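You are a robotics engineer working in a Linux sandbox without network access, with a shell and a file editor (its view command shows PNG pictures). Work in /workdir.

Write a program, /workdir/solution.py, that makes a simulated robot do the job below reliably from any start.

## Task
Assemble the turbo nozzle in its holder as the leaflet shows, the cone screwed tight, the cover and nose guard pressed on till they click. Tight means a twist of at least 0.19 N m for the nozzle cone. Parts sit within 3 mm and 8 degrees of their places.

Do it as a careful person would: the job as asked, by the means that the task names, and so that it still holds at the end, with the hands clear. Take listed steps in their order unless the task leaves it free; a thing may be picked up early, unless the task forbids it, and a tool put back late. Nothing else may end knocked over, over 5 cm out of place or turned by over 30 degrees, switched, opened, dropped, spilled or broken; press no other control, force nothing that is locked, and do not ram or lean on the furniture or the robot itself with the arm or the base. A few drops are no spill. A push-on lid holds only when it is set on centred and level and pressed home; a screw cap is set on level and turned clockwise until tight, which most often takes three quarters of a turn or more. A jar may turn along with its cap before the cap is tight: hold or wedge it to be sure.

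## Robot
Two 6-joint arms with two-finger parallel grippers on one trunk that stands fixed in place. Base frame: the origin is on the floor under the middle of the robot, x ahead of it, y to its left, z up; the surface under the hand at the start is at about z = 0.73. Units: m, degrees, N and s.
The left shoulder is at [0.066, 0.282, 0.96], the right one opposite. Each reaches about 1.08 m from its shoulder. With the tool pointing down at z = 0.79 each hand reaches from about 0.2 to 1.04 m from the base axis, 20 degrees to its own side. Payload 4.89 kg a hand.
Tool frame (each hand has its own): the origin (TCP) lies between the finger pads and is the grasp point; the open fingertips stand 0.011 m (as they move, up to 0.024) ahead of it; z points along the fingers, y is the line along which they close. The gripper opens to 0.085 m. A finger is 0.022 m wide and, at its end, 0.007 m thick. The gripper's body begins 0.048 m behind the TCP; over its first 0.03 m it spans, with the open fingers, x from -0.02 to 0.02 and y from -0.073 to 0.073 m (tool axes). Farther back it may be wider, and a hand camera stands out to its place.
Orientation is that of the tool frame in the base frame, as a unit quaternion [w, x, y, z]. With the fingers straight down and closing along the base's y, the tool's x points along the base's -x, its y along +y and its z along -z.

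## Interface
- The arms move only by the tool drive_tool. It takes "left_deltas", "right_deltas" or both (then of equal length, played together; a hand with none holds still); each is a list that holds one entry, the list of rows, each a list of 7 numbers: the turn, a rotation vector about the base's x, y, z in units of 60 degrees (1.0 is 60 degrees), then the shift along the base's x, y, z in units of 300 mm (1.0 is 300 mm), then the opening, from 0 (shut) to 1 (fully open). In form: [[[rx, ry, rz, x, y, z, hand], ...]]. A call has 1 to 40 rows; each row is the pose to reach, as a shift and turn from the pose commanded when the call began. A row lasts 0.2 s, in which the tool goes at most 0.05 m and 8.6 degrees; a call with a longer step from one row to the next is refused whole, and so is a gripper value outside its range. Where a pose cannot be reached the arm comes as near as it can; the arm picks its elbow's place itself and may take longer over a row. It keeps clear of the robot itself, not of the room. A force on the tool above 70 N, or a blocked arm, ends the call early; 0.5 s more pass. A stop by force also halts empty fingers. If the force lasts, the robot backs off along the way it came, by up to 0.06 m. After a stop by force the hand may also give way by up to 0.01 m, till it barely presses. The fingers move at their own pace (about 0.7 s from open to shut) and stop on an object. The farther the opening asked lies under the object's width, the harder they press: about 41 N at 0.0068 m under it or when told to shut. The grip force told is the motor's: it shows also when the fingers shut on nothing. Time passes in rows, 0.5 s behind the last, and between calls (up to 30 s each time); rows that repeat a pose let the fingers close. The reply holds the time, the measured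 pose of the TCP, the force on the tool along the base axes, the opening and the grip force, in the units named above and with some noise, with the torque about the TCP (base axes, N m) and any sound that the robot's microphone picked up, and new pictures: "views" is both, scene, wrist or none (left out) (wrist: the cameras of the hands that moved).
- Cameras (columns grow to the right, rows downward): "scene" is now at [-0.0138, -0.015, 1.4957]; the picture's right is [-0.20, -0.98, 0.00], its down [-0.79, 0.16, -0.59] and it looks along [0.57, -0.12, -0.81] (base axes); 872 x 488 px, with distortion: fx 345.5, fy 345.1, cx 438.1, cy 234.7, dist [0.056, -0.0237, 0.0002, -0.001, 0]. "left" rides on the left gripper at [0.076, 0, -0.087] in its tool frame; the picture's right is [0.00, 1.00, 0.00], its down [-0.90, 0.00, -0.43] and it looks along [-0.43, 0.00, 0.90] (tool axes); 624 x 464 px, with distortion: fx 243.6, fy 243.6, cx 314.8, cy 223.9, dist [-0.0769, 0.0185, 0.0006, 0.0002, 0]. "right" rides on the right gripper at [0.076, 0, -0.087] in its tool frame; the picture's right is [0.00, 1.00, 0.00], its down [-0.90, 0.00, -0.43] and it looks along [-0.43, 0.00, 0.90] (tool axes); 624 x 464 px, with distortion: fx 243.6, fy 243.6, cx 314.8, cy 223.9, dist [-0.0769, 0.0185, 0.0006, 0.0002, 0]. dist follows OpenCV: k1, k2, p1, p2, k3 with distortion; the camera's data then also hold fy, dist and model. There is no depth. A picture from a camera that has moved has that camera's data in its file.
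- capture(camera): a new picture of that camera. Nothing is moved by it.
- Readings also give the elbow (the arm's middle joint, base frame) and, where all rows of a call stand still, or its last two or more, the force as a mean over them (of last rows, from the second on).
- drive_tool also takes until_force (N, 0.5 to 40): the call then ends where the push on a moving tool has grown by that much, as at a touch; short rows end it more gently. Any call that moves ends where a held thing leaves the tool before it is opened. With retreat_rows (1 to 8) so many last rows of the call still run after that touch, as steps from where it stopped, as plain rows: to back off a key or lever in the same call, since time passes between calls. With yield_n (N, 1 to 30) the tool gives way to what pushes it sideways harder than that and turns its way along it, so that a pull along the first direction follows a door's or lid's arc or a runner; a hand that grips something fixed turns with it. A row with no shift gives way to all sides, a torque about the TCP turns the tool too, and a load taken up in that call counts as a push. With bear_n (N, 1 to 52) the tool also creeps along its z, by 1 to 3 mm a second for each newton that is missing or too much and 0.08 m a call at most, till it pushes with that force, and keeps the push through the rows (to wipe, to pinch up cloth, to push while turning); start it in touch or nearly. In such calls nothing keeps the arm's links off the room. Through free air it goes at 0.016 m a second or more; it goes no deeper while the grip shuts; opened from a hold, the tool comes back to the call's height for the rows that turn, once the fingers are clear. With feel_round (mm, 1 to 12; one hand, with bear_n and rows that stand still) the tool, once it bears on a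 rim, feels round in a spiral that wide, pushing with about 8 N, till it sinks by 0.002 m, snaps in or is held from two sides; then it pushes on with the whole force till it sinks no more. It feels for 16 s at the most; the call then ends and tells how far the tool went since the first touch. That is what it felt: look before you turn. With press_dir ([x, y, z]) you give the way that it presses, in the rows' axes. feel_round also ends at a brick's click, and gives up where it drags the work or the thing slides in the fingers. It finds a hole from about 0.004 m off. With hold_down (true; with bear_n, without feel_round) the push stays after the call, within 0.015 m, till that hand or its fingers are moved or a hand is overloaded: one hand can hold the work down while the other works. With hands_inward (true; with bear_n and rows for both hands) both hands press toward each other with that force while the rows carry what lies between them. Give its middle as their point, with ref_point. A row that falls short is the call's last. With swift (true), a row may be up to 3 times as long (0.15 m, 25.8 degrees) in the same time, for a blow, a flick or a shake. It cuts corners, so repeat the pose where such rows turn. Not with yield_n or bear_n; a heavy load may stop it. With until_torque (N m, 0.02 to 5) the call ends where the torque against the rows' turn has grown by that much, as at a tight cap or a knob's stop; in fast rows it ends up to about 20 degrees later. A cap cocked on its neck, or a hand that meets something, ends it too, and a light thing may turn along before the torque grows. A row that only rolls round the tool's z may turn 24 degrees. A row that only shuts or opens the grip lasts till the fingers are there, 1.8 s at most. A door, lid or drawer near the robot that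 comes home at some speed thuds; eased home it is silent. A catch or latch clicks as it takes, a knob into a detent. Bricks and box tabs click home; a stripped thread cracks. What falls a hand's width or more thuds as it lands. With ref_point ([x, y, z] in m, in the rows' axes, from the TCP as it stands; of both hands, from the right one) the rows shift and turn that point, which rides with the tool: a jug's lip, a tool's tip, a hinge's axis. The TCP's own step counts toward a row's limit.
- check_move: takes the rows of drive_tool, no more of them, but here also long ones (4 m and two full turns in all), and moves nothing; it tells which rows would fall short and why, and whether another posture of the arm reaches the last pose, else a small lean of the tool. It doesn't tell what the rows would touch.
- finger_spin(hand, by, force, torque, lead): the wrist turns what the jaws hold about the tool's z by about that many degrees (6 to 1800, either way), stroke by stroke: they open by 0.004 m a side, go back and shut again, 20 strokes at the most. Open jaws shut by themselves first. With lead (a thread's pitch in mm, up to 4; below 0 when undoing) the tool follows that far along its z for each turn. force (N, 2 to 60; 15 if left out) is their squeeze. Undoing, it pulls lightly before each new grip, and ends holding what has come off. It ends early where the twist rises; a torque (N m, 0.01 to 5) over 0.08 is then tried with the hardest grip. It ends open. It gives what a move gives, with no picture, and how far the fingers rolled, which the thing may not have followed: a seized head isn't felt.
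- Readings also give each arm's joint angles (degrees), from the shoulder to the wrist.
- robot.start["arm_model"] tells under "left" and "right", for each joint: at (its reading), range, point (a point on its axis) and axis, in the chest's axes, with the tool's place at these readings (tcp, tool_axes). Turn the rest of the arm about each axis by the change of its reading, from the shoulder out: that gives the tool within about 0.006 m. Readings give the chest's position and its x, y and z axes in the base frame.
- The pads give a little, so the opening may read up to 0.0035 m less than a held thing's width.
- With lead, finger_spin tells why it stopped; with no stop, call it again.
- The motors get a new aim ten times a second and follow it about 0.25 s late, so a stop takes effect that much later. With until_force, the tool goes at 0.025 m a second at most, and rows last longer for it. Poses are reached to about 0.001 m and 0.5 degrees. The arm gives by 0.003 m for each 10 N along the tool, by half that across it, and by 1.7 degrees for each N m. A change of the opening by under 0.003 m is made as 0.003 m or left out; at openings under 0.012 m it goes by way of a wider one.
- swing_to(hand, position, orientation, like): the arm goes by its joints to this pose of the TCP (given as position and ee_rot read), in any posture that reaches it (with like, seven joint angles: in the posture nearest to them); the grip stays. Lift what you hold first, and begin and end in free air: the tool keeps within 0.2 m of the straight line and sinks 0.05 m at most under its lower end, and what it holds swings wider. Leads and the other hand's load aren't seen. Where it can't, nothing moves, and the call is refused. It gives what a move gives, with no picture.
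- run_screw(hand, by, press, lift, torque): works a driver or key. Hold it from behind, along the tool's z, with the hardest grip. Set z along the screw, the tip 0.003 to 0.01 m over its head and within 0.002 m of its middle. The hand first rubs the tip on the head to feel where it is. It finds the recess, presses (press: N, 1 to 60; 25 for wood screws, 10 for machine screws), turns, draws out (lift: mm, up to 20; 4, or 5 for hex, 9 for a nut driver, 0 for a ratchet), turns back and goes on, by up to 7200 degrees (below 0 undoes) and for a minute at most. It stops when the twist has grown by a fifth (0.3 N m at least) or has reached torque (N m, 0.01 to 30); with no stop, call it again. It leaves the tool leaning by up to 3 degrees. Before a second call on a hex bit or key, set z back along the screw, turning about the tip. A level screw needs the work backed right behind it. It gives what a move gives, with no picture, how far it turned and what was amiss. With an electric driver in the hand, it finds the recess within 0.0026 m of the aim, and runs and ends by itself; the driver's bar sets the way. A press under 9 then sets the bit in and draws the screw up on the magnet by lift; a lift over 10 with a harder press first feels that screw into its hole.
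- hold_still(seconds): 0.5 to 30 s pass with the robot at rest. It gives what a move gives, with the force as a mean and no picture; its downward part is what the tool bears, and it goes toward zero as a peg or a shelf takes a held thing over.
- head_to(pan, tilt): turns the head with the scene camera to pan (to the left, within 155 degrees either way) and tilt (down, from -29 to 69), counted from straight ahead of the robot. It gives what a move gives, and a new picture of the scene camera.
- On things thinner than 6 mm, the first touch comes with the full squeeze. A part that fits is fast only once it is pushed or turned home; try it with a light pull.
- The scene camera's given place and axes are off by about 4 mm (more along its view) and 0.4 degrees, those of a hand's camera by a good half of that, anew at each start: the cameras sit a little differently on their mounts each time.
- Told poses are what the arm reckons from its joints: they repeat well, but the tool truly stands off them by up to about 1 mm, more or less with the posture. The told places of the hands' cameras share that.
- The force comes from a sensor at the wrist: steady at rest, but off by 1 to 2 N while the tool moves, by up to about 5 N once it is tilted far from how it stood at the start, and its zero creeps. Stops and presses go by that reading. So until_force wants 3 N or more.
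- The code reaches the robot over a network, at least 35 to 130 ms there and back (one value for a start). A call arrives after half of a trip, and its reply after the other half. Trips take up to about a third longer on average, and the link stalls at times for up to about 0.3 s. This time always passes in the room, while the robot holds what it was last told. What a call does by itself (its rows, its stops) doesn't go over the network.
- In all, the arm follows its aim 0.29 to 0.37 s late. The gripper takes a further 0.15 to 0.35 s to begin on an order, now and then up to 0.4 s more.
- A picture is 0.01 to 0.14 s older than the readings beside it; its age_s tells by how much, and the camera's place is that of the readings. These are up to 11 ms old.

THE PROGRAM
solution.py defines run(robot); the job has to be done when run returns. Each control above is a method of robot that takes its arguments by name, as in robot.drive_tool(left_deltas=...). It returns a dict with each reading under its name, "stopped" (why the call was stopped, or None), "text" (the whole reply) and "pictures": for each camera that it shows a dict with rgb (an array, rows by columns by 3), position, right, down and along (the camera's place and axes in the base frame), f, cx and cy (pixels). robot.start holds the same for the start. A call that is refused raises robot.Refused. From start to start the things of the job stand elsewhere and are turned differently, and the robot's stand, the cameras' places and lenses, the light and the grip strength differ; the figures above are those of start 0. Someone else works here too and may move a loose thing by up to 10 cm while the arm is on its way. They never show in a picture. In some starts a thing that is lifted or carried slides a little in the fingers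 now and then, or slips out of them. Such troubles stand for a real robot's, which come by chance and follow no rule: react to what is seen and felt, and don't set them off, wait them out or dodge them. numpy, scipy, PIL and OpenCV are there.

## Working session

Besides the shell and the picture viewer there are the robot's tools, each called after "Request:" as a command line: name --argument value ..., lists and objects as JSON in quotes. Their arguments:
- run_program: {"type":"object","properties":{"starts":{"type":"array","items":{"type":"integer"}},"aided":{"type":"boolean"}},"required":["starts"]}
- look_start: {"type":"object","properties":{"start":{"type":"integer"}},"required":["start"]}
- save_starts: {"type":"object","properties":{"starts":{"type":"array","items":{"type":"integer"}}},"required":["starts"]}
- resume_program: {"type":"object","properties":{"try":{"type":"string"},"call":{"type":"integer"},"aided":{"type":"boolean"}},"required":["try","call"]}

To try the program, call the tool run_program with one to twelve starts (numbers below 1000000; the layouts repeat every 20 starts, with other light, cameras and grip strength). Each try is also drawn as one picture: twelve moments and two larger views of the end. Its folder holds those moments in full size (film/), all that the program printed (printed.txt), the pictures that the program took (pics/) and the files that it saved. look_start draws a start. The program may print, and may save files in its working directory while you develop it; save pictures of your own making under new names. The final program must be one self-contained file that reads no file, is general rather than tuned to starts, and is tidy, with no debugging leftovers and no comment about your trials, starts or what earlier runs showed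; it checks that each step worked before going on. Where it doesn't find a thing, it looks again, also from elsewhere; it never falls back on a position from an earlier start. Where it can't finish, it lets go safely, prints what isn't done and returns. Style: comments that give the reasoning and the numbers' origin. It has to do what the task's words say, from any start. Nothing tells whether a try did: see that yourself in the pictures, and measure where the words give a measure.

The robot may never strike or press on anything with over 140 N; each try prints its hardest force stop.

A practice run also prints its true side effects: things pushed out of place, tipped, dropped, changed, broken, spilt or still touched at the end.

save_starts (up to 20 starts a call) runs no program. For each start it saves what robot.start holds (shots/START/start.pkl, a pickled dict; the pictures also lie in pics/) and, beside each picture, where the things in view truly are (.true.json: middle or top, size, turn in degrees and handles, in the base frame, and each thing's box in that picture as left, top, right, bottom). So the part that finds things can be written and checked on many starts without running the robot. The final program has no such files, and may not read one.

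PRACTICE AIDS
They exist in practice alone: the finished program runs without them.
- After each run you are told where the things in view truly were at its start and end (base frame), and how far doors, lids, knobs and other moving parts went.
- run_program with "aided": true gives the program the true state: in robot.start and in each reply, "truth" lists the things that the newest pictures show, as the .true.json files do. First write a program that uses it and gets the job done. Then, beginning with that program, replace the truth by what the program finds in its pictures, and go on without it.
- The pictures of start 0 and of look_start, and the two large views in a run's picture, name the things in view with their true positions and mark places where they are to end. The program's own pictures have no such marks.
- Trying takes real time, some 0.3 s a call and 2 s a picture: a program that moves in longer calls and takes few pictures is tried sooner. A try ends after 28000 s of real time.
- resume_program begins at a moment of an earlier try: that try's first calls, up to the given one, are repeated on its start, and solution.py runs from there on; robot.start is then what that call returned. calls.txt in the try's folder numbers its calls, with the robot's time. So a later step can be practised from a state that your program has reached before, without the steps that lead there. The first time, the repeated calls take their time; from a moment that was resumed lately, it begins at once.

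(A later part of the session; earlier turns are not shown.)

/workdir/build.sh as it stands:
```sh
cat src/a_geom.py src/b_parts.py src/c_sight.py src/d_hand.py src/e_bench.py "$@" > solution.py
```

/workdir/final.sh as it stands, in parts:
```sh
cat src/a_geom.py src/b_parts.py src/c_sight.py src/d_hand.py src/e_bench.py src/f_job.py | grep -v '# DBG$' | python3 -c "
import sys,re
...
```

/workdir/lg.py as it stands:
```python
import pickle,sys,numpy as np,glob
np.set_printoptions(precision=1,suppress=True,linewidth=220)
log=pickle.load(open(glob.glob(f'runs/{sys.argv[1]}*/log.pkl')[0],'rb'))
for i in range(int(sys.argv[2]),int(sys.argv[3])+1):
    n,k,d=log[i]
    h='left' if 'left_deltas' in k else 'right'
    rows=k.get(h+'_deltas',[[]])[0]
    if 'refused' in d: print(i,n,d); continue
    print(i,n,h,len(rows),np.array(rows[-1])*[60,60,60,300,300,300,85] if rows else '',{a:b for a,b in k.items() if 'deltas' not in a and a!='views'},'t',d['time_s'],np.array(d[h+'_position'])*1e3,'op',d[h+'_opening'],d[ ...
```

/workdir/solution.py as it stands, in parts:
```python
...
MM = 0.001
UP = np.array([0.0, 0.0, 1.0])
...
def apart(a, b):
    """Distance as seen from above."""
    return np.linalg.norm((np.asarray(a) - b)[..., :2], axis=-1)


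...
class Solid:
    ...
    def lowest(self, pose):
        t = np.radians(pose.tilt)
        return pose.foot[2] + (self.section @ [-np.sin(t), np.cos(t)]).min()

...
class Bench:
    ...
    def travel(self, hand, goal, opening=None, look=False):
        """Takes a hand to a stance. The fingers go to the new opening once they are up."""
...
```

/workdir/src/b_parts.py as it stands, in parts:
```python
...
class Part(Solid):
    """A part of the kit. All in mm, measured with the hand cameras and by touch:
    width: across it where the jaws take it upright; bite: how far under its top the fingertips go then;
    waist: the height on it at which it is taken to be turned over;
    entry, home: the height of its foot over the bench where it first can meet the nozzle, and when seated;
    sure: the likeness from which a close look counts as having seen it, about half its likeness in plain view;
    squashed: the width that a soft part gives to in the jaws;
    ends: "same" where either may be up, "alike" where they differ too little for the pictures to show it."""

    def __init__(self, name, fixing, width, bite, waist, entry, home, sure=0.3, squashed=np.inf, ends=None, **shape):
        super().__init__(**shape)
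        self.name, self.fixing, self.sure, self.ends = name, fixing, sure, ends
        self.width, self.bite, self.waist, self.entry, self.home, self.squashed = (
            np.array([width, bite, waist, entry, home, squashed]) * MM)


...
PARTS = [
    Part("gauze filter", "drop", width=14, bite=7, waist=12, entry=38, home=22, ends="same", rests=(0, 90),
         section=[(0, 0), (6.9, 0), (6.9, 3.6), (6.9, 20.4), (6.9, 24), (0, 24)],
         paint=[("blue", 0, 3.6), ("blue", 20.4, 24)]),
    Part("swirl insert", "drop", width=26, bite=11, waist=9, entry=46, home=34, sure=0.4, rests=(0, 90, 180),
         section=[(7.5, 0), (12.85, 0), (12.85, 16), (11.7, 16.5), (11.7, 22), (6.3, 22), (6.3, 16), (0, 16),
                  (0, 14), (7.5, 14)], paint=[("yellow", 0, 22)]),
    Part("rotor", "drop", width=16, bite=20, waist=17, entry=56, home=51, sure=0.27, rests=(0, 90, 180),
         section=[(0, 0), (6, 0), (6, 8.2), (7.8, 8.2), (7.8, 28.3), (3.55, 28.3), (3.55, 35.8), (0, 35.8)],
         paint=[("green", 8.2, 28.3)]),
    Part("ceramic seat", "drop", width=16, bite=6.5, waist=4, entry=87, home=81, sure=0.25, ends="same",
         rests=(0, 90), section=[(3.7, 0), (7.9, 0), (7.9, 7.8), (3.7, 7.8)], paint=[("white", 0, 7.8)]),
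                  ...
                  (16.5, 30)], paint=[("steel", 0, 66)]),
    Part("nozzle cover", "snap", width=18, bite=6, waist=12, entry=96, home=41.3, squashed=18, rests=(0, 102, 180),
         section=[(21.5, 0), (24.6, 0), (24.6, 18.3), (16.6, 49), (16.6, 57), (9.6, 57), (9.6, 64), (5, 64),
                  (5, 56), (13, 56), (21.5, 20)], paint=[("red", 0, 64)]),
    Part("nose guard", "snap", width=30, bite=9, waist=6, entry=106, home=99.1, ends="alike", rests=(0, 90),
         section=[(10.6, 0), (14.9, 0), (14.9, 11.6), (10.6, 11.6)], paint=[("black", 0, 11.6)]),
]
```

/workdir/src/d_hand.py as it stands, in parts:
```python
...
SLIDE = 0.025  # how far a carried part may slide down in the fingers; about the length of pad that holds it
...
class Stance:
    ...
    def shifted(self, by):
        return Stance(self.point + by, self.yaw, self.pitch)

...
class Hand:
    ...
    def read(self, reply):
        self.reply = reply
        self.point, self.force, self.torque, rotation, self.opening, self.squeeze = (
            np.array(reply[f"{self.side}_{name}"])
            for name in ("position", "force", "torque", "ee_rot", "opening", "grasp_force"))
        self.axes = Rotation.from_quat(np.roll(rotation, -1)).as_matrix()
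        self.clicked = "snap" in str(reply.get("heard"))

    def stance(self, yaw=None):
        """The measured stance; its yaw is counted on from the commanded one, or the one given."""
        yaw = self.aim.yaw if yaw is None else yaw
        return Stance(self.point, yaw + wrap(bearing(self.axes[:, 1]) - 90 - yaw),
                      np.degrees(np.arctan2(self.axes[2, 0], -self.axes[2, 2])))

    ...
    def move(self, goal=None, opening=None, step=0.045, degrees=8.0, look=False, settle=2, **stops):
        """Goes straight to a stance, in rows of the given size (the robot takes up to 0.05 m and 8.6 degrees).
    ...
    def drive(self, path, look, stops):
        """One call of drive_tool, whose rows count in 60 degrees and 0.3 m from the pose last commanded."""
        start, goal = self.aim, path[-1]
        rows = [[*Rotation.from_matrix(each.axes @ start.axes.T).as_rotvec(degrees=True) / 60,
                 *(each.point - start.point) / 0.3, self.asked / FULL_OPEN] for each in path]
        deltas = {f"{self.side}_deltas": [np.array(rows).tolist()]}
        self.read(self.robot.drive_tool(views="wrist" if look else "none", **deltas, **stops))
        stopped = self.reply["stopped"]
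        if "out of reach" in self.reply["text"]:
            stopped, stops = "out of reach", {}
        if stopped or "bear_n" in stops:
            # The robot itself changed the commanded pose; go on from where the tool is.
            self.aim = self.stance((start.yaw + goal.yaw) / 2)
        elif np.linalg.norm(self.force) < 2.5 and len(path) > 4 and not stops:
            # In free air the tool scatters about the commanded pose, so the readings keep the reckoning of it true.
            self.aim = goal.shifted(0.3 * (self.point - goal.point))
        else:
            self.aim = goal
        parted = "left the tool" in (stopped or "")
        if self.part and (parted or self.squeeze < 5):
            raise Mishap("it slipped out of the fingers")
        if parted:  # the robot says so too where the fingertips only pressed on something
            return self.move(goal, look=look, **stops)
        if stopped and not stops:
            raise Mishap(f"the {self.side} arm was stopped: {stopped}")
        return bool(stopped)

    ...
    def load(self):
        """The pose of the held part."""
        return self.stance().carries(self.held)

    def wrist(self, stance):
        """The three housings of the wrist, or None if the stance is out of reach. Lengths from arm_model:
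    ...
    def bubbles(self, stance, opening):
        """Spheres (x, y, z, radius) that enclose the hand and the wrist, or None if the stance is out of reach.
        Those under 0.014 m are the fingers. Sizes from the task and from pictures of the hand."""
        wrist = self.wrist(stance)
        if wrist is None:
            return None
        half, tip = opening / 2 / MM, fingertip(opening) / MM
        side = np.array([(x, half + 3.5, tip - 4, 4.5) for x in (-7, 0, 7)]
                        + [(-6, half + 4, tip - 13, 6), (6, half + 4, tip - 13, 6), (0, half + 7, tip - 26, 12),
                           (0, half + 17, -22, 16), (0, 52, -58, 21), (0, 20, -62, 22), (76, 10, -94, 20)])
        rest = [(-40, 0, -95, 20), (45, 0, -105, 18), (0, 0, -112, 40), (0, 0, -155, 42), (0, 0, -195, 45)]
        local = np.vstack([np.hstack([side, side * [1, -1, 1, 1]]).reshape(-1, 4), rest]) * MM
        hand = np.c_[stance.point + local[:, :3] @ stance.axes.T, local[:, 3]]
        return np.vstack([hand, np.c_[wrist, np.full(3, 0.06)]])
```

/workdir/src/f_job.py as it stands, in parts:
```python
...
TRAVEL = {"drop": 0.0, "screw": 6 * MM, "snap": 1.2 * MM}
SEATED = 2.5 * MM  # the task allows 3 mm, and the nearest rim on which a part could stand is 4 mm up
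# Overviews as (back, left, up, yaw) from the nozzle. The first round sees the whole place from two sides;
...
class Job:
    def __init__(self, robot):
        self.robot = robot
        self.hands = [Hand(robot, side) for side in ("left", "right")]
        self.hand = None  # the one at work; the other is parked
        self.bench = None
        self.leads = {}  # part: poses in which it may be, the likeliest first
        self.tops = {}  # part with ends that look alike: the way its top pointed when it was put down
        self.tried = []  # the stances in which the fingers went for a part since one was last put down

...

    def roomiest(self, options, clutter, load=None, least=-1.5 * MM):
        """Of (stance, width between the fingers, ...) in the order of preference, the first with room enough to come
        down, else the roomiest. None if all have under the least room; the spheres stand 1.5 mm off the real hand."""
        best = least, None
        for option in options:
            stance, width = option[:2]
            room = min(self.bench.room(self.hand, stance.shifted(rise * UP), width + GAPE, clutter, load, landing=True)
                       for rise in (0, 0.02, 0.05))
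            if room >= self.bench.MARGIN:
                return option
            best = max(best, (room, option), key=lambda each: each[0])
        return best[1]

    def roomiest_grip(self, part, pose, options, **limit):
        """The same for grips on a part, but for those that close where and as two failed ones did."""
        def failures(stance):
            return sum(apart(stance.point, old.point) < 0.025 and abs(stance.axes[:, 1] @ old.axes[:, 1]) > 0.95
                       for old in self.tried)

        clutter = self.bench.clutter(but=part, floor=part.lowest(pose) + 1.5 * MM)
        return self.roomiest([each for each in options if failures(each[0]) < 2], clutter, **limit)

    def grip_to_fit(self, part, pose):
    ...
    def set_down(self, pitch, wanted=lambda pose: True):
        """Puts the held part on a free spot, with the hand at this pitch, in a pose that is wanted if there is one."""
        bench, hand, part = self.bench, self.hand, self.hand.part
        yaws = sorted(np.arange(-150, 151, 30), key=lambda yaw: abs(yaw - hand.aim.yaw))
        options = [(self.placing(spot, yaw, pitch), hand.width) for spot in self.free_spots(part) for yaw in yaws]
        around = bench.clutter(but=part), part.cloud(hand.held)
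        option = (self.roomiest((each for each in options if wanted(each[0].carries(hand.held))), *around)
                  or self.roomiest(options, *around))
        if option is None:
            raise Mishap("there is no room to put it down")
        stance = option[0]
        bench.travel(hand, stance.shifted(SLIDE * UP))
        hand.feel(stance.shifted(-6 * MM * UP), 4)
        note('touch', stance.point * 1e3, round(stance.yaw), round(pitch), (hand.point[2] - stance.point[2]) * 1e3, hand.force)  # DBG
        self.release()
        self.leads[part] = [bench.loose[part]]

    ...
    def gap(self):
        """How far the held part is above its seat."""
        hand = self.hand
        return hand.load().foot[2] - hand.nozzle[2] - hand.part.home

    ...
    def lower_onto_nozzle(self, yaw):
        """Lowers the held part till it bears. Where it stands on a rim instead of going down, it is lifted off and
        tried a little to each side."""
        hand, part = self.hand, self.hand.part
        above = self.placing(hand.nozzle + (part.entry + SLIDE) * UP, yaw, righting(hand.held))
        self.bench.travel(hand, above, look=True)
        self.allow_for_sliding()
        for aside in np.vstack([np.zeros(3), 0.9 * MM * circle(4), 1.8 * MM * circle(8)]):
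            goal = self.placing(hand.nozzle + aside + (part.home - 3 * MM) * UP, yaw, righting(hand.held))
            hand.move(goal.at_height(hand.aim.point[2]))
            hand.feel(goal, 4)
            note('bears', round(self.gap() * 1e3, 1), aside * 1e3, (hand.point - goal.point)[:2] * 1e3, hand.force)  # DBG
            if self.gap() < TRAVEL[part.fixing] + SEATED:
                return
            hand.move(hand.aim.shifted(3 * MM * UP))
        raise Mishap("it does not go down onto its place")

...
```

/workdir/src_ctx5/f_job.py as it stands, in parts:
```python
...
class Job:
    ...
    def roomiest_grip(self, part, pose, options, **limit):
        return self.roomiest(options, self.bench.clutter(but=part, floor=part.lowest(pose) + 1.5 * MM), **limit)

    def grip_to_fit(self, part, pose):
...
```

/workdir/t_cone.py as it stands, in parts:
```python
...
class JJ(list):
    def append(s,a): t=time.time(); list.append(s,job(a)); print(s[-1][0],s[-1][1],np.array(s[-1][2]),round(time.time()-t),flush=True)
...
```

```bash
cd /workdir && cat > t_low.py <<'E'
import pickle,glob,numpy as np,sys,os
from scipy.spatial.transform import Rotation as R
np.set_printoptions(precision=1,suppress=True,linewidth=200)
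def chain(start,h,q):
    m=start['arm_model'][h]; P=np.array(m['point'],float); A=np.array(m['axis'],float); tcp=np.array(m['tcp'],float)
    for j in range(len(P)):
        r=R.from_rotvec(A[j]*np.radians(q[j]-m['at'][j]))
        tcp=P[j]+r.apply(tcp-P[j]); 
        if j+1<len(P): P[j+1:]=P[j]+r.apply(P[j+1:]-P[j]); A[j+1:]=r.apply(A[j+1:])
    return P+start['chest position'],A,tcp+start['chest position']
if __name__=='__main__':
  for f in sorted(glob.glob(f'runs/{sys.argv[1]}*/log.pkl')):
    log=pickle.load(open(f,'rb')); st=log[0][2]; out=[]
    for i,(n,k,d) in enumerate(log):
        if 'refused' in d: continue
        h='left' if 'left_deltas' in k else 'right'
        P,A,tcp=chain(st,h,d[h+'_joint angles'])
        ax=R.from_quat(np.roll(d[h+'_ee_rot'],-1)).as_matrix()
        out.append((min(P[3:,2])-.73,i,h,(P[3:,2]-.73)*1e3,np.degrees(np.arctan2(ax[2,0],-ax[2,2])),(d[h+'_position'][2]-.73)*1e3,d[h+'_force'],d['stopped']))
    out.sort(key=lambda o:o[0])
    print(f)
    for o in out[:int(sys.argv[2])]: print('  ',*o[1:4],'pitch %.0f tcp %.1f'%o[4:6],o[6],(o[7] or '')[:60])
E
python3 t_low.py 046_start149 14; python3 -c "
import pickle;print(pickle.load(open('/workdir/runs/046_start149/log.pkl','rb'))[0][2]['arm_model']['right'])"
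```

```text
runs/046_start149/log.pkl
   204 left [417.6  67.5  67.5  93.6] pitch 63 tcp 29.2 [-0.7, 0.5, -3.4] stopped in row 5 (left hand): the arm was blocked (forearm o
   207 left [418.9  67.6  67.6  96.7] pitch 63 tcp 33.3 [-1.0, 0.6, -3.1] stopped in row 7 (left hand): the arm was blocked (forearm o
   209 left [419.6  67.6  67.7  98.9] pitch 63 tcp 36.1 [-0.8, 0.2, -3.1] stopped in row 7 (left hand): the arm was blocked (forearm o
   206 left [418.3  67.8  67.9  97. ] pitch 63 tcp 33.4 [-0.6, 0.1, -3.6] stopped in row 6 (left hand): the arm was blocked (forearm o
   202 left [418.3  67.8  67.9  92.3] pitch 63 tcp 27.2 [-0.7, 0.1, -3.0] stopped in row 4 (left hand): the arm was blocked (forearm o
   208 left [419.6  67.9  68.   97.7] pitch 63 tcp 33.8 [-0.6, 0.7, -3.3] stopped in row 7 (left hand): the arm was blocked (forearm o
   203 left [418.3  68.1  68.2  94.2] pitch 63 tcp 29.4 [-0.9, 0.6, -3.2] stopped in row 4 (left hand): the arm was blocked (forearm o
   205 left [418.9  68.2  68.2  96. ] pitch 63 tcp 31.5 [-0.5, 0.3, -3.6] stopped in row 5 (left hand): the arm was blocked (forearm o
   201 left [418.9  68.2  68.2  92.7] pitch 63 tcp 27.0 [-0.4, 0.5, -3.5] stopped in row 7 (left hand): the arm was blocked (forearm o
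   210 left [419.6  68.2  68.3  99.9] pitch 63 tcp 36.4 [-1.1, 0.6, -0.9] 
   200 left [428.2  79.9  79.9 103. ] pitch 62 tcp 36.7 [-0.7, 0.4, -3.5] stopped in row 8 (left hand): the arm was blocked (forearm o
   198 left [428.2  80.5  80.6 104.6] pitch 63 tcp 39.3 [-0.7, 0.3, -3.2] stopped in row 11 (left hand): the arm was blocked (forearm 
   199 left [428.2  80.5  80.6 103.8] pitch 62 tcp 37.6 [-1.1, 0.4, -3.8] stopped in row 8 (left hand): the arm was blocked (forearm o
   359 left [421.6 202.5 202.4  86.9] pitch 62 tcp 20.6 [-0.1, 0.2, 3.8] stopped in row 2 (left hand): the force on the tool changed 
{'at': [12.04, 14.93, 0.0, 96.61, 111.54, 89.99, 12.05], 'range': [[-170.0, 170.0], [-95.0, 112.0], [0.0, 0.0], [2.0, 164.0], [-66.0, 273.0], [-170.0, 170.0], [-175.0, 175.0]], 'point': [[0.06, -0.42, 0.0], [0.0312, -0.285, 0.0], [0.0312, -0.285, 0.0], [0.1656, -0.3903, 0.4107], [0.5222, -0.3143, 0.2668], [0.4957, -0.1901, 0.2668], [0.5935, -0.1692, 0.1668]], 'axis': [[0.0, 0.0, 1.0], [-0.2086, 0.978, 0.0], [0.0, 0.0, 0.0], [-0.2086, 0.978, 0.0], [0.2086, -0.978, 0.0], [-0.978, -0.2086, -0.0001], [0.0001, 0.0002, -1.0]], 'slides': [False, False, False, False, False, False, False], 'tcp': [0.5936, -0.1691, 0.0248], 'tool_axes': [[-1.0, 0.0002, -0.0001], [0.0002, 1.0, 0.0002], [0.0001, 0.0002, -1.0]]}
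```

```bash
cd /workdir && python3 lg.py 046_start149 193 212 | cut -c1-330; python3 - <<'E'
import pickle
log=pickle.load(open('/workdir/runs/046_start149/log.pkl','rb'))
print(log[198][2]['stopped']); 
for i in (196,197,198,201): print(log[i][2]['left_joint angles'],log[i][2]['left_elbow'])
E
python3 t_low.py 04[1-6] 1 | paste - - | awk '{print}' | cut -c1-150 | sort -t'[' -k2.7 | head -60
```

```text
193 drive_tool left 5 [ 0.   0.   0.   0.   0.  40.  32.8] {} t 504.6 [893.3  64.7 802. ] op 0.042 26.3 F [-0.6, 0.2, -2.4] Tz 0.03  
194 drive_tool left 9 [30.  26.4  0.  -9.2  4.  -0.  32.8] {} t 507.0 [884.   68.8 801.2] op 0.042 26.6 F [0.5, 0.9, -2.4] Tz -0.01  
195 drive_tool left 21 [  -0.    -0.  -101.3 -163.3   26.     0.    32.8] {} t 511.9 [720.6  94.8 801.5] op 0.042 26.2 F [0.0, 0.5, -2.6] Tz -0.01  
196 drive_tool left 13 [ 31.  -53.7   0.    0.    0.    0.   32.8] {} t 515.1 [721.   94.6 801.5] op 0.042 25.7 F [-0.9, 0.2, -3.5] Tz -0.1  
197 drive_tool left 5 [  0.    0.    0.    0.    0.  -24.7  32.8] {} t 516.8 [721.3  95.  776.9] op 0.042 27.0 F [-1.0, 0.8, -2.9] Tz -0.16  
198 drive_tool left 11 [  0.    0.    0.    0.    0.  -31.   32.8] {'until_force': 4} t 520.4 [722.6  95.  769.3] op 0.042 26.4 F [-0.7, 0.3, -3.2] Tz -0.13 stopped in row 11 (left hand): the arm was blocked (forearm on something outside); the commanded pose is now the measured one 
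199 drive_tool left 8 [ -0.4   0.7  -0.   -1.9  -0.1 -23.   32.8] {'until_force': 4} t 523.6 [722.9  93.7 767.6] op 0.042 26.3 F [-1.1, 0.4, -3.8] Tz -0.15 stopped in row 8 (left hand): the arm was blocked (forearm on something outside); the commanded pose is now the measured one 
200 drive_tool left 8 [ -0.2   0.4  -0.1  -2.2   1.2 -21.3  32.8] {'until_force': 4} t 526.9 [723.1  94.4 766.7] op 0.042 26.8 F [-0.7, 0.4, -3.5] Tz -0.12 stopped in row 8 (left hand): the arm was blocked (forearm on something outside); the commanded pose is now the measured one 
201 drive_tool left 7 [ -0.1   0.2  -0.1  -2.4   0.5 -20.4  32.8] {'until_force': 4} t 529.0 [722.5  94.1 757. ] op 0.042 26.1 F [-0.4, 0.5, -3.5] Tz -0.12 stopped in row 7 (left hand): the arm was blocked (forearm on something outside); the commanded pose is now the measured one 
202 drive_tool left 4 [ -0.3   0.5  -0.   -1.8   0.8 -10.7  32.8] {'until_force': 4} t 530.5 [723.5  93.4 757.2] op 0.042 26.0 F [-0.7, 0.1, -3.0] Tz -0.08 stopped in row 4 (left hand): the arm was blocked (forearm on something outside); the commanded pose is now the measured one 
203 drive_tool left 4 [ -0.3   0.5  -0.2  -2.8   1.5 -10.9  32.8] {'until_force': 4} t 532.2 [724.5  92.8 759.4] op 0.042 26.4 F [-0.9, 0.6, -3.2] Tz -0.17 stopped in row 4 (left hand): the arm was blocked (forearm on something outside); the commanded pose is now the measured one 
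204 drive_tool left 5 [ -0.4   0.8  -0.3  -3.8   2.1 -13.1  32.8] {'until_force': 4} t 533.9 [725.9  90.6 759.2] op 0.042 26.7 F [-0.7, 0.5, -3.4] Tz -0.13 stopped in row 5 (left hand): the arm was blocked (forearm on something outside); the commanded pose is now the measured one 
205 drive_tool left 5 [ -0.4   0.6   0.   -5.2   4.3 -12.9  32.8] {'until_force': 4} t 535.6 [726.   90.7 761.5] op 0.042 26.7 F [-0.5, 0.3, -3.6] Tz -0.08 stopped in row 5 (left hand): the arm was blocked (forearm on something outside); the commanded pose is now the measured one 
206 drive_tool left 6 [ -0.5   0.8   0.2  -5.3   4.2 -15.2  32.8] {'until_force': 4} t 537.3 [727.4  89.6 763.4] op 0.042 26.6 F [-0.6, 0.1, -3.6] Tz -0.09 stopped in row 6 (left hand): the arm was blocked (forearm on something outside); the commanded pose is now the measured one 
207 drive_tool left 7 [ -0.6   1.    0.3  -6.7   5.3 -17.1  32.8] {'until_force': 4} t 539.4 [726.7  90.9 763.3] op 0.042 26.7 F [-1.0, 0.6, -3.1] Tz -0.14 stopped in row 7 (left hand): the arm was blocked (forearm on something outside); the commanded pose is now the measured one 
208 drive_tool left 7 [ -0.5   0.9   0.   -6.    4.  -17.   32.8] {'until_force': 4} t 541.4 [726.9  89.5 763.8] op 0.042 27.0 F [-0.6, 0.7, -3.3] Tz -0.14 stopped in row 7 (left hand): the arm was blocked (forearm on something outside); the commanded pose is now the measured one 
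209 drive_tool left 7 [ -0.4   0.8   0.1  -6.2   5.4 -17.5  32.8] {'until_force': 4} t 543.1 [727.7  88.7 766.1] op 0.042 26.3 F [-0.8, 0.2, -3.1] Tz -0.08 stopped in row 7 (left hand): the arm was blocked (forearm on something outside); the commanded pose is now the measured one 
210 drive_tool left 1 [ 0.   0.   0.   0.   0.   0.  53.8] {} t 544.4 [728.6  88.3 766.4] op 0.0543 0.0 F [-1.1, 0.6, -0.9] Tz -0.15  
211 drive_tool left 2 [ 0.   0.   0.   0.   0.  40.  53.8] {} t 545.6 [728.7  89.2 805.6] op 0.0543 0.2 F [-1.0, 0.2, -0.9] Tz -0.1  
212 drive_tool left 13 [-31.2  54.8   0.    0.    0.    0.   61.8] {} t 548.8 [728.5  88.7 805.6] op 0.0625 0.0 F [-0.3, 0.7, -0.3] Tz 0.0  
stopped in row 11 (left hand): the arm was blocked (forearm on something outside); the commanded pose is now the measured one
[30.3, 58.2, 0.0, 92.0, 193.8, 140.5, -141.1] [0.3681, 0.232, 1.184]
[30.3, 61.1, 0.0, 90.9, 195.6, 140.5, -141.2] [0.378, 0.2259, 1.1662]
[30.2, 62.2, 0.0, 90.3, 196.7, 140.4, -141.1] [0.3809, 0.225, 1.158]
[30.1, 63.6, 0.0, 89.9, 198.3, 139.6, -140.1] [0.3863, 0.223, 1.1491]
runs/041_start89/log.pkl	   118 left [417.6  67.4  67.4  88.5] pitch 62 tcp 22.5 [0.3, -1.2, 0.5] 
runs/046_start149/log.pkl	   204 left [417.6  67.5  67.5  93.6] pitch 63 tcp 29.2 [-0.7, 0.5, -3.4] stopped in row 5 (left hand): the arm was blocked 
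runs/046_start147/log.pkl	   148 right [433.6  81.6  81.6  88.7] pitch 62 tcp 22.0 [0.6, 2.1, -1.8] stopped in row 11 (right hand): the force on the t
runs/041_start92/log.pkl	   201 right [432.2  82.3  82.3  88.1] pitch 62 tcp 20.9 [-1.5, 3.5, -1.8] stopped in row 11 (right hand): the force on the t
runs/041_start87/log.pkl	   128 right [436.1  84.4  84.4  91.2] pitch 62 tcp 25.4 [0.2, -1.4, -1.4] stopped in row 10 (right hand): the force on the t
runs/042_start94/log.pkl	   119 left [452.8  86.4  86.4  89. ] pitch 62 tcp 21.8 [1.3, 0.9, 0.5] stopped in row 2 (left hand): the force on the tool c
runs/042_start100/log.pkl	   182 right [529.1 138.2 138.2  87.8] pitch 62 tcp 21.0 [-0.9, 1.0, 0.5] stopped in row 11 (right hand): the force on the t
runs/042_start96/log.pkl	   192 left [531.6 140.6 140.6  87.8] pitch 62 tcp 21.0 [0.0, -1.1, 0.6] stopped in row 11 (left hand): the force on the tool
runs/041_start83/log.pkl	   181 right [530.  158.1 158.1  88. ] pitch 62 tcp 21.0 [0.1, -0.8, 0.3] stopped in row 2 (right hand): the force on the too
runs/046_start143/log.pkl	   180 right [529.8 158.3 158.3  87.9] pitch 62 tcp 21.5 [1.0, 4.7, 1.8] stopped in row 11 (right hand): the force on the to
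runs/042_start93/log.pkl	   203 right [530.5 163.3 163.3  85.7] pitch 62 tcp 19.2 [-1.4, -1.6, -1.0] stopped in row 11 (right hand): the force on the 
runs/046_start148/log.pkl	   124 right [361.9 173.1 173.1  86.3] pitch 62 tcp 21.3 [-3.0, -0.7, -0.1] stopped in row 3 (right hand): the force on the 
runs/041_start88/log.pkl	   137 right [360.6 174.7 174.7  87.5] pitch 62 tcp 21.8 [-1.8, 3.6, -3.1] stopped in row 3 (right hand): the force on the to
runs/041_start82/log.pkl	   181 left [460.  186.2 186.2  86.8] pitch 62 tcp 20.6 [-0.7, -0.7, 0.8] stopped in row 11 (left hand): the force on the too
runs/046_start142/log.pkl	   188 left [461.6 187.3 187.3  89. ] pitch 62 tcp 21.6 [-1.0, -0.3, 1.1] 
runs/041_start85/log.pkl	   230 left [459.2 190.4 190.4  87.5] pitch 62 tcp 20.9 [1.7, -1.9, -1.8] stopped in row 11 (left hand): the force on the too
runs/043_start78/log.pkl	   144 right [530.1 204.7 204.7  86.9] pitch 62 tcp 20.7 [7.9, 2.6, 5.1] stopped in row 11 (right hand): the force on the too
runs/043_start98/log.pkl	   138 right [530.3 205.3 205.2  87.5] pitch 62 tcp 21.1 [2.1, 3.7, 2.7] stopped in row 2 (right hand): the force on the tool
runs/043_start58/log.pkl	   140 right [531.9 206.1 206.1  88.5] pitch 62 tcp 21.9 [-0.1, -2.1, 0.4] 
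runs/041_start78/log.pkl	   132 right [531.1 206.1 206.2  88.4] pitch 62 tcp 21.3 [7.1, 2.5, 5.4] 
runs/046_start150/log.pkl	   198 right [422.9 209.4 209.4  87.5] pitch 62 tcp 20.9 [-0.6, -2.1, 0.9] stopped in row 11 (right hand): the force on the 
runs/045_start125/log.pkl	   133 right [348.7 209.5 209.5  87.3] pitch 62 tcp 21.3 [0.2, 0.1, -0.3] stopped in row 11 (right hand): the force on the t
runs/041_start90/log.pkl	   140 right [421.4 209.6 209.6  87.5] pitch 62 tcp 21.5 [3.4, -3.9, -3.6] stopped in row 11 (right hand): the force on the t
runs/042_start105/log.pkl	   242 right [348.6 210.1 210.1  87.7] pitch 62 tcp 21.2 [-1.1, -2.7, 0.5] stopped in row 11 (right hand): the force on the 
runs/046_start144/log.pkl	   118 left [393.9 210.4 210.4  86.9] pitch 62 tcp 21.0 [-1.1, -7.4, -1.6] stopped in row 11 (left hand): the force on the t
runs/046_start145/log.pkl	   171 right [351.5 210.4 210.4  88.3] pitch 62 tcp 21.9 [0.1, -0.5, 0.8] stopped in row 2 (right hand): the force on the to
runs/042_start97/log.pkl	   205 left [454.6 211.2 211.1  87.9] pitch 62 tcp 21.2 [1.0, 2.7, -3.3] stopped in row 11 (left hand): the force on the tool
runs/041_start84/log.pkl	   238 right [334.3 211.9 211.9  86.7] pitch 62 tcp 20.7 [2.2, -2.4, 2.3] stopped in row 2 (right hand): the force on the too
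runs/046_start140/log.pkl	   120 right [471.7 212.1 212.   86.9] pitch 62 tcp 20.7 [-2.4, 2.6, -1.3] stopped in row 2 (right hand): the force on the t
runs/042_start101/log.pkl	   186 right [414.8 212.3 212.3  86.8] pitch 62 tcp 20.5 [-0.4, -6.3, 3.7] stopped in row 11 (right hand): the force on the 
runs/046_start141/log.pkl	   140 right [416.1 212.5 212.6  87.2] pitch 62 tcp 20.6 [-0.4, -1.1, -0.8] stopped in row 11 (right hand): the force on the
runs/041_start91/log.pkl	   120 left [448.4 213.6 213.6  87.3] pitch 62 tcp 20.6 [1.6, 1.4, 2.3] stopped in row 11 (left hand): the force on the tool 
runs/046_start151/log.pkl	   138 left [448.9 214.1 214.1  87.6] pitch 62 tcp 21.6 [-0.9, -0.6, -2.6] stopped in row 2 (left hand): the force on the to
runs/042_start95/log.pkl	   207 right [377.4 214.2 214.2  87.5] pitch 62 tcp 21.2 [2.8, -0.5, 3.5] stopped in row 2 (right hand): the force on the too
runs/042_start99/log.pkl	   116 left [383.7 214.9 214.9  88.4] pitch 62 tcp 21.7 [-1.8, -1.3, -2.1] stopped in row 11 (left hand): the force on the to
runs/046_start146/log.pkl	   117 right [429.3 220.4 220.4  87.4] pitch 62 tcp 21.0 [1.2, -0.3, -3.3] stopped in row 11 (right hand): the force on the 
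runs/041_start86/log.pkl	   118 right [428.2 220.4 220.4  87.4] pitch 62 tcp 21.6 [0.0, -1.3, 1.5] stopped in row 11 (right hand): the force on the to
runs/042_start98/log.pkl	   103 right [522.8 267.7 267.7 167.6] pitch -0 tcp 26.1 [-0.4, -0.6, 0.5] 
```

```bash
cd /workdir && python3 - <<'E'
from t_low import *
for run,h,calls in (('046_start149','left',(196,197,198,199,200,201,204,209)),('041_start89','left',(116,117,118)),('046_start147','right',(148,)),('041_start92','right',(201,)),('041_start87','right',(128,))):
    log=pickle.load(open(f'runs/{run}/log.pkl','rb'))
    for i in calls:
        d=log[i][2]; P,A,tcp=chain(log[0][2],h,d[h+'_joint angles'])
        print(run,i,(P[3:]*1e3).round().tolist(),'err',(tcp-d[h+'_position'])*1e3,A[5],d['stopped'] and d['stopped'][25:70])
E
ls runs/046_start149/film; grep -l "blocked" runs/*/log.pkl
```

```text
046_start149 196 [[368.0, 232.0, 1184.0], [537.0, 133.0, 844.0], [472.0, 23.0, 844.0], [612.0, 31.0, 867.0]] err [-0.1  0.1 -0.2] [ 0.6 -0.4  0.7] None
046_start149 197 [[378.0, 226.0, 1165.0], [537.0, 133.0, 819.0], [473.0, 23.0, 819.0], [612.0, 31.0, 842.0]] err [-0.4 -0.4 -0.1] [ 0.6 -0.4  0.7] None
046_start149 198 [[381.0, 225.0, 1158.0], [538.0, 134.0, 811.0], [474.0, 24.0, 811.0], [613.0, 32.0, 835.0]] err [ 0.1 -0.2  0.3] [ 0.6 -0.4  0.7] and): the arm was blocked (forearm on somethi
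046_start149 199 [[382.0, 225.0, 1158.0], [538.0, 134.0, 811.0], [475.0, 24.0, 811.0], [614.0, 32.0, 834.0]] err [0.6 0.2 0.3] [ 0.6 -0.4  0.7] nd): the arm was blocked (forearm on somethin
046_start149 200 [[382.0, 225.0, 1158.0], [537.0, 135.0, 810.0], [474.0, 25.0, 810.0], [613.0, 32.0, 833.0]] err [-0.5 -0.6  0.1] [ 0.6 -0.4  0.7] nd): the arm was blocked (forearm on somethin
046_start149 201 [[386.0, 223.0, 1149.0], [537.0, 135.0, 798.0], [474.0, 25.0, 798.0], [613.0, 33.0, 823.0]] err [ 0.4 -0.5  0.3] [ 0.6 -0.4  0.7] nd): the arm was blocked (forearm on somethin
046_start149 204 [[387.0, 223.0, 1148.0], [539.0, 135.0, 797.0], [476.0, 25.0, 798.0], [615.0, 32.0, 824.0]] err [ 0.4  0.  -0.6] [ 0.6 -0.3  0.7] nd): the arm was blocked (forearm on somethin
046_start149 209 [[387.0, 226.0, 1150.0], [537.0, 141.0, 798.0], [475.0, 30.0, 798.0], [612.0, 36.0, 829.0]] err [-0.   0.2 -0.6] [ 0.6 -0.3  0.8] nd): the arm was blocked (forearm on somethin
041_start89 116 [[386.0, 222.0, 1148.0], [538.0, 132.0, 798.0], [474.0, 23.0, 798.0], [614.0, 30.0, 819.0]] err [ 1.4  0.2 -0.5] [ 0.6 -0.4  0.7] None
041_start89 117 [[386.0, 222.0, 1148.0], [538.0, 132.0, 798.0], [474.0, 23.0, 798.0], [614.0, 30.0, 819.0]] err [ 1.4  0.2 -0.5] [ 0.6 -0.4  0.7] None
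041_start89 118 [[386.0, 222.0, 1148.0], [538.0, 133.0, 797.0], [474.0, 23.0, 797.0], [613.0, 30.0, 818.0]] err [ 1.   0.3 -0.7] [ 0.6 -0.4  0.7] None
046_start147 148 [[339.0, -172.0, 1164.0], [470.0, -60.0, 812.0], [387.0, 37.0, 812.0], [528.0, 48.0, 819.0]] err [-0.2 -0.5  0.2] [-0.6 -0.5 -0.5] hand): the force on the tool changed by as mu
041_start92 201 [[338.0, -170.0, 1162.0], [472.0, -54.0, 812.0], [388.0, 42.0, 812.0], [529.0, 53.0, 818.0]] err [ 0.4 -0.4  0.8] [-0.6 -0.6 -0.5] hand): the force on the tool changed by as mu
041_start87 128 [[338.0, -173.0, 1166.0], [469.0, -60.0, 814.0], [386.0, 36.0, 814.0], [527.0, 47.0, 821.0]] err [-0.5  0.1 -0.4] [-0.6 -0.6 -0.5] hand): the force on the tool changed by as mu
00_0s.png
01_34s.png
02_75s.png
03_114s.png
04_178s.png
05_261s.png
06_407s.png
07_582s.png
08_774s.png
09_910s.png
10_1066s.png
11_1204s.png
runs/033_start49/log.pkl
runs/037_start69/log.pkl
runs/046_start149/log.pkl
```

View /workdir/runs/046_start149/film.png

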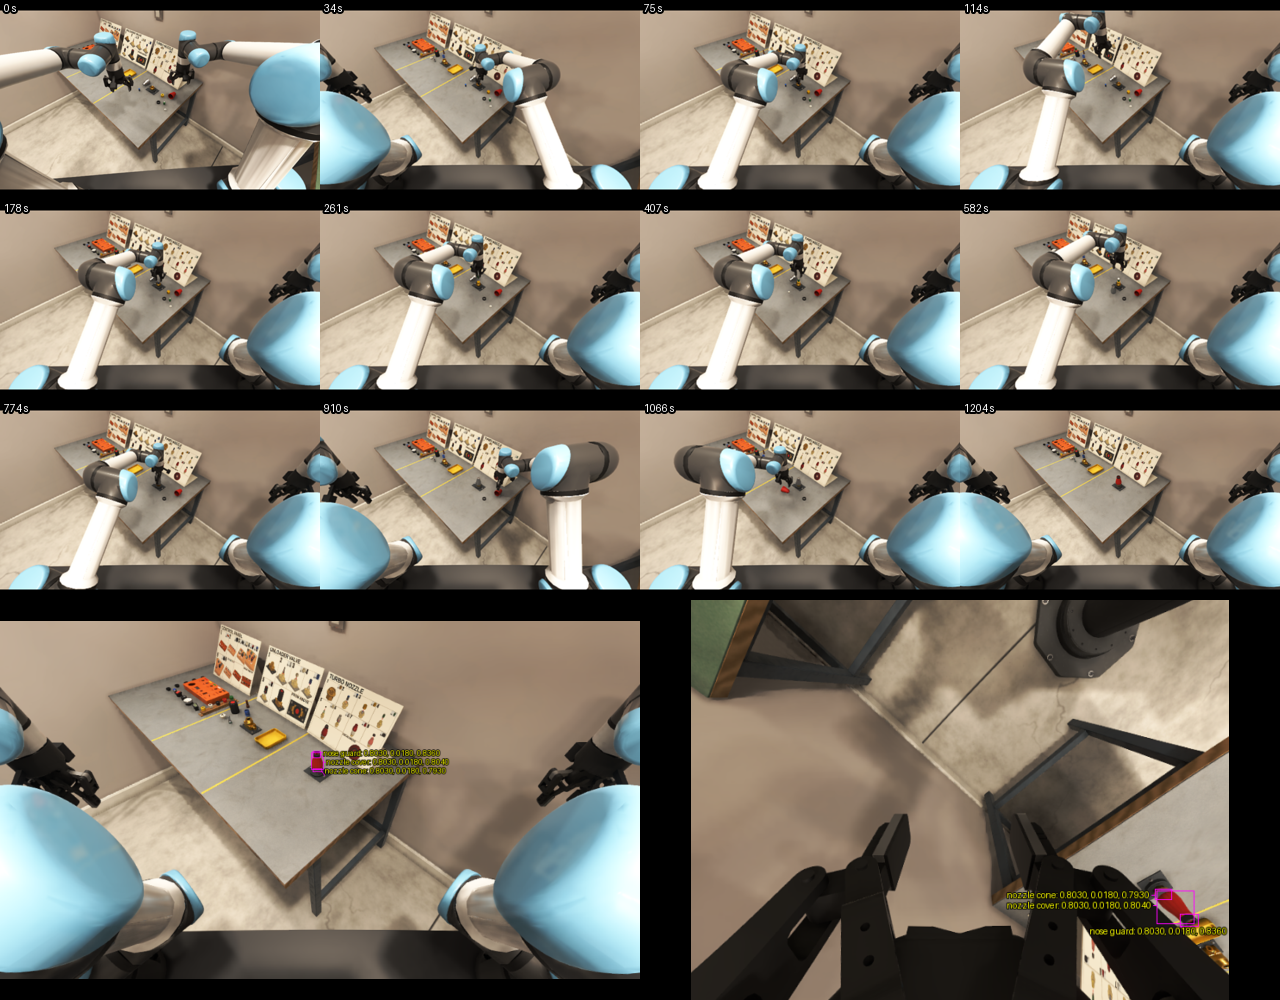

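```bash
cd /workdir && sed -n 96,120p runs/046_start149/notes.txt | cut -c1-160; python3 lg.py 046_start149 298 308 | cut -c1-210; python3 lg.py 046_start149 331 336 | cut -c1-210; python3 - <<'E'
import pickle,glob,collections,re
c=collections.Counter()
for f in sorted(glob.glob('/workdir/runs/04[0-9]*/log.pkl')):
    for n,k,d in pickle.load(open(f,'rb')):
        if d.get('stopped'): c[re.sub(r'row \d+|left hand|right hand','',d['stopped'])[:150]]+=1
for k,v in c.items(): print(v,k)
E
```

```text
[292]   more 82 [ 0.05 -0.06  0.26]
[293]   more 80 [ 0.01 -0.19  0.29]
[298] seen nozzle cover 0.9 [ 713.84 -149.96  752.34] tilt 102 -40 dz 0.3 T(714 -151 752 t102 y-40)
[298] turning None
[302] shut nozzle cover 0.0244 32.1 [-0.6 -0.3  2.5]
[306] touch [728.58 119.23 766.48] 90 0 29.32 [ 0.2 -0.2  1.3]
[311] seen nozzle cover 0.9 [729.1  106.79 762.96] tilt 180 0 dz -0 T(730 107 763 t180 y-83)
[311] turning (0, -20, 58)
[316] shut nozzle cover 0.0244 31.2 [-0.6 -0.9  3.8]
[324] touch [742.78 124.   761.71] 60 58 -1.408 [-1.1  0.3  4.4]
[329] seen nozzle cover 0.85 [727.   100.69 752.26] tilt 102 -121 dz -0.2 T(727 100 751 t102 y-29)
[329] turning (59, -40, 62)
[334] shut nozzle cover 0.0499 31.8 [0.1 0.5 2. ]
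[335] MISHAP nozzle cover: it slipped out of the fingers []
[341] sits nozzle cover 0 [-0.57  0.81 -3.96] T(734 124 751 t102 y-26)
[341] askew nozzle cover 0 [785.67   0.6  800.37] 3 78 T(734 124 751 t102 y-26)
[345] survey nozzle cover [(0.67, array([734., 125.]), 102)] T(734 124 751 t102 y-26)
[345] survey nose guard [(0.63, array([653., -27.]), 0), (0.21, array([766.,  26.]), 90)] T(654 -28 736 t0 y-136)
[347] seen nozzle cover 0.89 [733.98 124.9  752.8 ] tilt 102 -114 dz 0.4 T(734 124 751 t102 y-26)
[347] turning (66, -40, 62)
[352] shut nozzle cover 0.0495 31.9 [-0.2  0.4 -0.1]
[359] touch [733.03 107.1  751.91] 60 62 -1.311 [-0.1  0.2  3.8]
[364] seen nozzle cover 0.86 [727.4   97.89 763.24] tilt 0 0 dz 0.3 T(728 98 762 t0 y-19)
[368] shut nozzle cover 0.0165 31.9 [-0.1  0.5  3. ]
[370] slid nozzle cover 0 0.25 0.25 0.0165 T(803 18 883 t0 y-19) off[-0.  1.  1.] dt0
298 drive_tool right 21 [  0.    0.  -90.   -0.    0.1   0.   69.2] {} t 914.9 [ 712.9 -150.8  822.9] op 0.07 0.0 F [0.4, 0.1, 1.0] Tz 0.02  
299 drive_tool right 35 [  0.    0.  164.1 -14.2  13.4 -26.4  61.2] {} t 924.0 [ 698.9 -137.2  796.4] op 0.062 0.1 F [0.7, 0.1, 0.8] Tz 0.03  
300 drive_tool right 11 [  0.    0.    0.   -0.   -0.1 -30.   61.2] {'until_force': 6} t 926.8 [ 698.7 -137.3  766.6] op 0.062 0.0 F [0.1, -0.3, 1.1] Tz 0.04  
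301 drive_tool right 3 [ 0.   0.   0.   0.   0.   0.  61.2] {} t 928.0 [ 698.6 -137.4  766.7] op 0.062 0.1 F [-0.1, -0.4, 1.6] Tz 0.03  
302 drive_tool right 1 [0. 0. 0. 0. 0. 0. 9.] {} t 930.3 [ 698.6 -138.   766.9] op 0.0244 32.1 F [-0.6, -0.3, 2.5] Tz 0.01  
303 drive_tool right 4 [ 0.  0.  0.  0.  0. 30.  9.] {} t 932.0 [ 698.2 -138.1  796.5] op 0.0244 31.6 F [0.0, 0.7, 0.1] Tz 0.0  
304 drive_tool right 28 [  0.    0.  -50.1  29.8 256.7   0.    9. ] {} t 938.3 [728.7 119.4 796.2] op 0.024 31.8 F [-0.2, -0.2, 0.8] Tz 0.02  
305 drive_tool right 3 [ 0.   0.   0.  -0.  -0.1 -4.8  9. ] {} t 939.5 [728.8 119.5 795.7] op 0.0244 32.0 F [-0.9, -0.8, 7.3] Tz 0.03  
306 drive_tool right 11 [  0.   0.   0.   0.   0. -31.   9.] {'until_force': 4} t 940.6 [728.9 119.6 795.8] op 0.0244 32.1 F [0.2, -0.2, 1.3] Tz 0.02 stopped in row 2 (right hand): the force on the tool changed
307 drive_tool right 1 [ 0.   0.   0.   0.   0.   0.  61.2] {} t 942.2 [728.8 118.7 795.9] op 0.0612 0.1 F [-0.1, -0.3, 0.8] Tz 0.03  
308 drive_tool right 2 [ 0.   0.   0.   0.   0.  30.  61.2] {} t 943.3 [728.7 119.2 825. ] op 0.0612 0.0 F [0.2, 0.1, 0.8] Tz 0.0  
331 drive_tool left 11 [ 34.4 -20.4  -0.    0.   -0.    0.   61.2] {} t 1008.5 [731.8 109.  803.5] op 0.0616 0.0 F [-0.2, 0.6, -0.5] Tz -0.06  
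332 drive_tool left 14 [  0.    0.    0.   -0.   -0.1 -40.   61.2] {'until_force': 6} t 1012.0 [731.8 108.9 763.7] op 0.0616 0.1 F [0.0, 0.7, -0.3] Tz -0.03  
333 drive_tool left 3 [ 0.   0.   0.   0.   0.   0.  61.2] {} t 1013.2 [731.9 108.8 763.9] op 0.0616 0.1 F [-0.1, 0.2, -0.2] Tz -0.03  
334 drive_tool left 1 [0. 0. 0. 0. 0. 0. 9.] {} t 1015.2 [731.9 108.7 763.9] op 0.0499 31.8 F [0.1, 0.5, 2.0] Tz -0.01  
335 drive_tool left 5 [ 0.  0.  0.  0.  0. 40.  9.] {} t 1017.3 [731.8 109.  804. ] op 0.0387 0.0 F [0.2, 0.5, -0.5] Tz -0.05 stopped in row 5 (left hand): the held thing left the tool; the commanded pose is no
336 hold_still right 0  {'seconds': 2} t 1019.8 [ 379.7 -550.3 1049.6] op 0.0612 0.1 F [0.4, 0.0, 0.5] Tz 0.02  
1056 stopped in  (): the force on the tool changed by as much as was asked; the commanded pose now lies on the row's line, as far along as the tool got
42 stopped in  (): the torque grew by the amount asked; the commanded pose is now the measured one
23 stopped in  (): the held thing left the tool; the commanded pose is now the measured one
12 stopped in  (): the arm was blocked (forearm on something outside); the commanded pose is now the measured one
```

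```bash
cd /workdir && cat > ed.py <<'E'
def edit(p,pairs):
    s=open(p).read()
    for a,b in pairs:
        assert s.count(a)==1,(p,a,s.count(a))
        s=s.replace(a,b)
    open(p,'w').write(s)
E
python3 - <<'E'
from ed import edit
edit('src/d_hand.py',[
('''        stopped = self.reply["stopped"]
        if "out of reach" in self.reply["text"]:
            stopped, stops = "out of reach", {}
''','''        stopped = "out of reach" if "out of reach" in self.reply["text"] else self.reply["stopped"]
'''),
('''        if stopped and not stops:
            raise''','''        if stopped and "asked" not in stopped:  # neither the force nor the twist that was asked: a blocked arm, say
            raise'''),
('''        return np.vstack([hand, np.c_[wrist, np.full(3, 0.06)]])
''','''        forearm = wrist[0] - 0.035 * UP  # it comes from above, and its end stands 0.08 m beyond the wrist's axis
        return np.vstack([hand, np.c_[[*wrist, forearm], np.full(4, 0.06)]])
'''),
])
edit('src/b_parts.py',[
('''    entry, home: the height of its foot over the bench where it first can meet the nozzle, and when seated;
''','''    entry, home: the height of its foot over the bench where it first can meet the nozzle, and when seated;
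    rim: how much higher than it should it stands, at the least, where it has missed its place;
'''),
('''    def __init__(self, name, fixing, width, bite, waist, entry, home, sure=0.3, squashed=np.inf, ends=None, **shape):
''','''    def __init__(self, name, fixing, width, bite, waist, entry, home, rim=4, sure=0.3, squashed=np.inf, ends=None,
                 **shape):
'''),
('''        self.width, self.bite, self.waist, self.entry, self.home, self.squashed = (
            np.array([width, bite, waist, entry, home, squashed]) * MM)
''','''        self.width, self.bite, self.waist, self.entry, self.home, self.rim, self.squashed = (
            np.array([width, bite, waist, entry, home, rim, squashed]) * MM)
'''),
('''entry=38, home=22, ends="same", rests=(0, 90),
         section=[(0, 0), (6.9, 0), (6.9, 3.6), (6.9, 20.4), (6.9, 24), (0, 24)],
''','''entry=38, home=22, rim=12, ends="same",
         rests=(0, 90), section=[(0, 0), (6.9, 0), (6.9, 3.6), (6.9, 20.4), (6.9, 24), (0, 24)],
'''),
('''entry=46, home=34, sure=0.4, rests=(0, 90, 180),
''','''entry=46, home=34, rim=4.8, sure=0.4, rests=(0, 90, 180),
'''),
('''entry=56, home=51, sure=0.27,''','''entry=56, home=51, rim=5, sure=0.27,'''),
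('''entry=87, home=81, sure=0.25,''','''entry=87, home=81, rim=6, sure=0.25,'''),
('''entry=96, home=41.3, squashed=18, rests=(0, 102, 180),
         section=[(21.5, 0), (24.6, 0), (24.6, 18.3), (16.6, 49), (16.6, 57), (9.6, 57), (9.6, 64), (5, 64),
                  (5, 56), (13, 56), (21.5, 20)], paint=[("red", 0, 64)]),
''','''entry=96, home=41.3, rim=8, squashed=18,
         section=[(21.5, 0), (24.6, 0), (24.6, 18.3), (16.6, 49), (16.6, 57), (9.6, 57), (9.6, 64), (5, 64),
                  (5, 56), (13, 56), (21.5, 20)], paint=[("red", 0, 64)], rests=(0, 102, 180)),
'''),
('''entry=106, home=99.1, ends="alike", rests=(0, 90),
''','''entry=106, home=99.1, rim=5.7, ends="alike", rests=(0, 90),
'''),
])
edit('src/f_job.py',[
("SEATED = 2.5 * MM  # the task allows 3 mm, and the nearest rim on which a part could stand is 4 mm up",
 "SEATED = 2.5 * MM  # the task allows 3 mm"),
('''            if self.gap() < TRAVEL[part.fixing] + SEATED:
                return
            hand.move(hand.aim.shifted(3 * MM * UP))
''','''            # If it seems a little high, but too low to be on a rim, it has slid in the fingers.
            if self.gap() < TRAVEL[part.fixing] + part.rim - 1.5 * MM:
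                return
            hand.move(hand.aim.shifted(3 * MM * UP))
'''),
('''        """The same for grips on a part, but for those that close where and as two failed ones did."""
        def failures(stance):
            return sum(apart(stance.point, old.point) < 0.025 and abs(stance.axes[:, 1] @ old.axes[:, 1]) > 0.95
                       for old in self.tried)

        clutter = self.bench.clutter(but=part, floor=part.lowest(pose) + 1.5 * MM)
        return self.roomiest([each for each in options if failures(each[0]) < 2], clutter, **limit)
''','''        return self.roomiest(options, self.bench.clutter(but=part, floor=part.lowest(pose) + 1.5 * MM), **limit)
'''),
('''    def roomiest(self, options''','''    def failed_twice(self, stance):
        """Whether two tries have come to nothing within 25 mm of a stance and 18 degrees of the line it closes on."""
        return sum(apart(stance.point, old.point) < 0.025 and abs(stance.axes[:, 1] @ old.axes[:, 1]) > 0.95
                   for old in self.tried) > 1

    def roomiest(self, options'''),
('''            stance, width = option[:2]
            room =''','''            stance, width = option[:2]
            if self.failed_twice(stance):
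                continue
            room ='''),
("# the stances in which the fingers went for a part since one was last put down","# the stances tried for taking a part or setting it down, since one was last put down"),
('''        stance = option[0]
        bench.travel(hand, stance.shifted(SLIDE * UP))
''','''        stance = option[0]
        bench.travel(hand, stance.shifted(SLIDE * UP))
        self.tried.append(stance)
'''),
])
E
sed -n 1,52p src/b_parts.py | awk 'length>120{print "LONG",$0}'; sh build.sh src/f_job.py devlog2.py; python3 -c "import ast;ast.parse(open('solution.py').read())"; grep -h "bears" runs/04[1-6]*/notes.txt | awk '{print $3}' | sort -n | uniq -c | awk '{printf "%s:%s ",$2,$1}'
```

```text
-2.8:1 -2.4:2 -2.1:2 -1.9:2 -1.8:2 -1.6:6 -1.5:3 -1.4:3 -1.3:1 -1.2:4 -1.1:9 -1:1 -0.9:3 -0.8:2 -0.7:2 -0.6:2 -0.5:5 -0.4:11 -0.3:16 -0.2:19 -0.1:18 -0:5 0:10 0.1:9 0.2:10 0.3:3 0.4:2 0.5:3 0.6:3 0.7:4 0.8:2 0.9:4 1:4 1.1:14 1.2:9 1.3:13 1.4:9 1.5:4 1.6:1 1.8:1 1.9:1 2.6:6 2.7:1 2.8:5 3.2:1 4.1:1 4.3:3 4.4:1 4.5:2 5.1:1 5.3:1 5.4:3 5.5:6 5.6:10 5.7:7 5.8:2 6:2 6.4:1 6.7:1 6.8:1 7.9:1 8.5:1 
```

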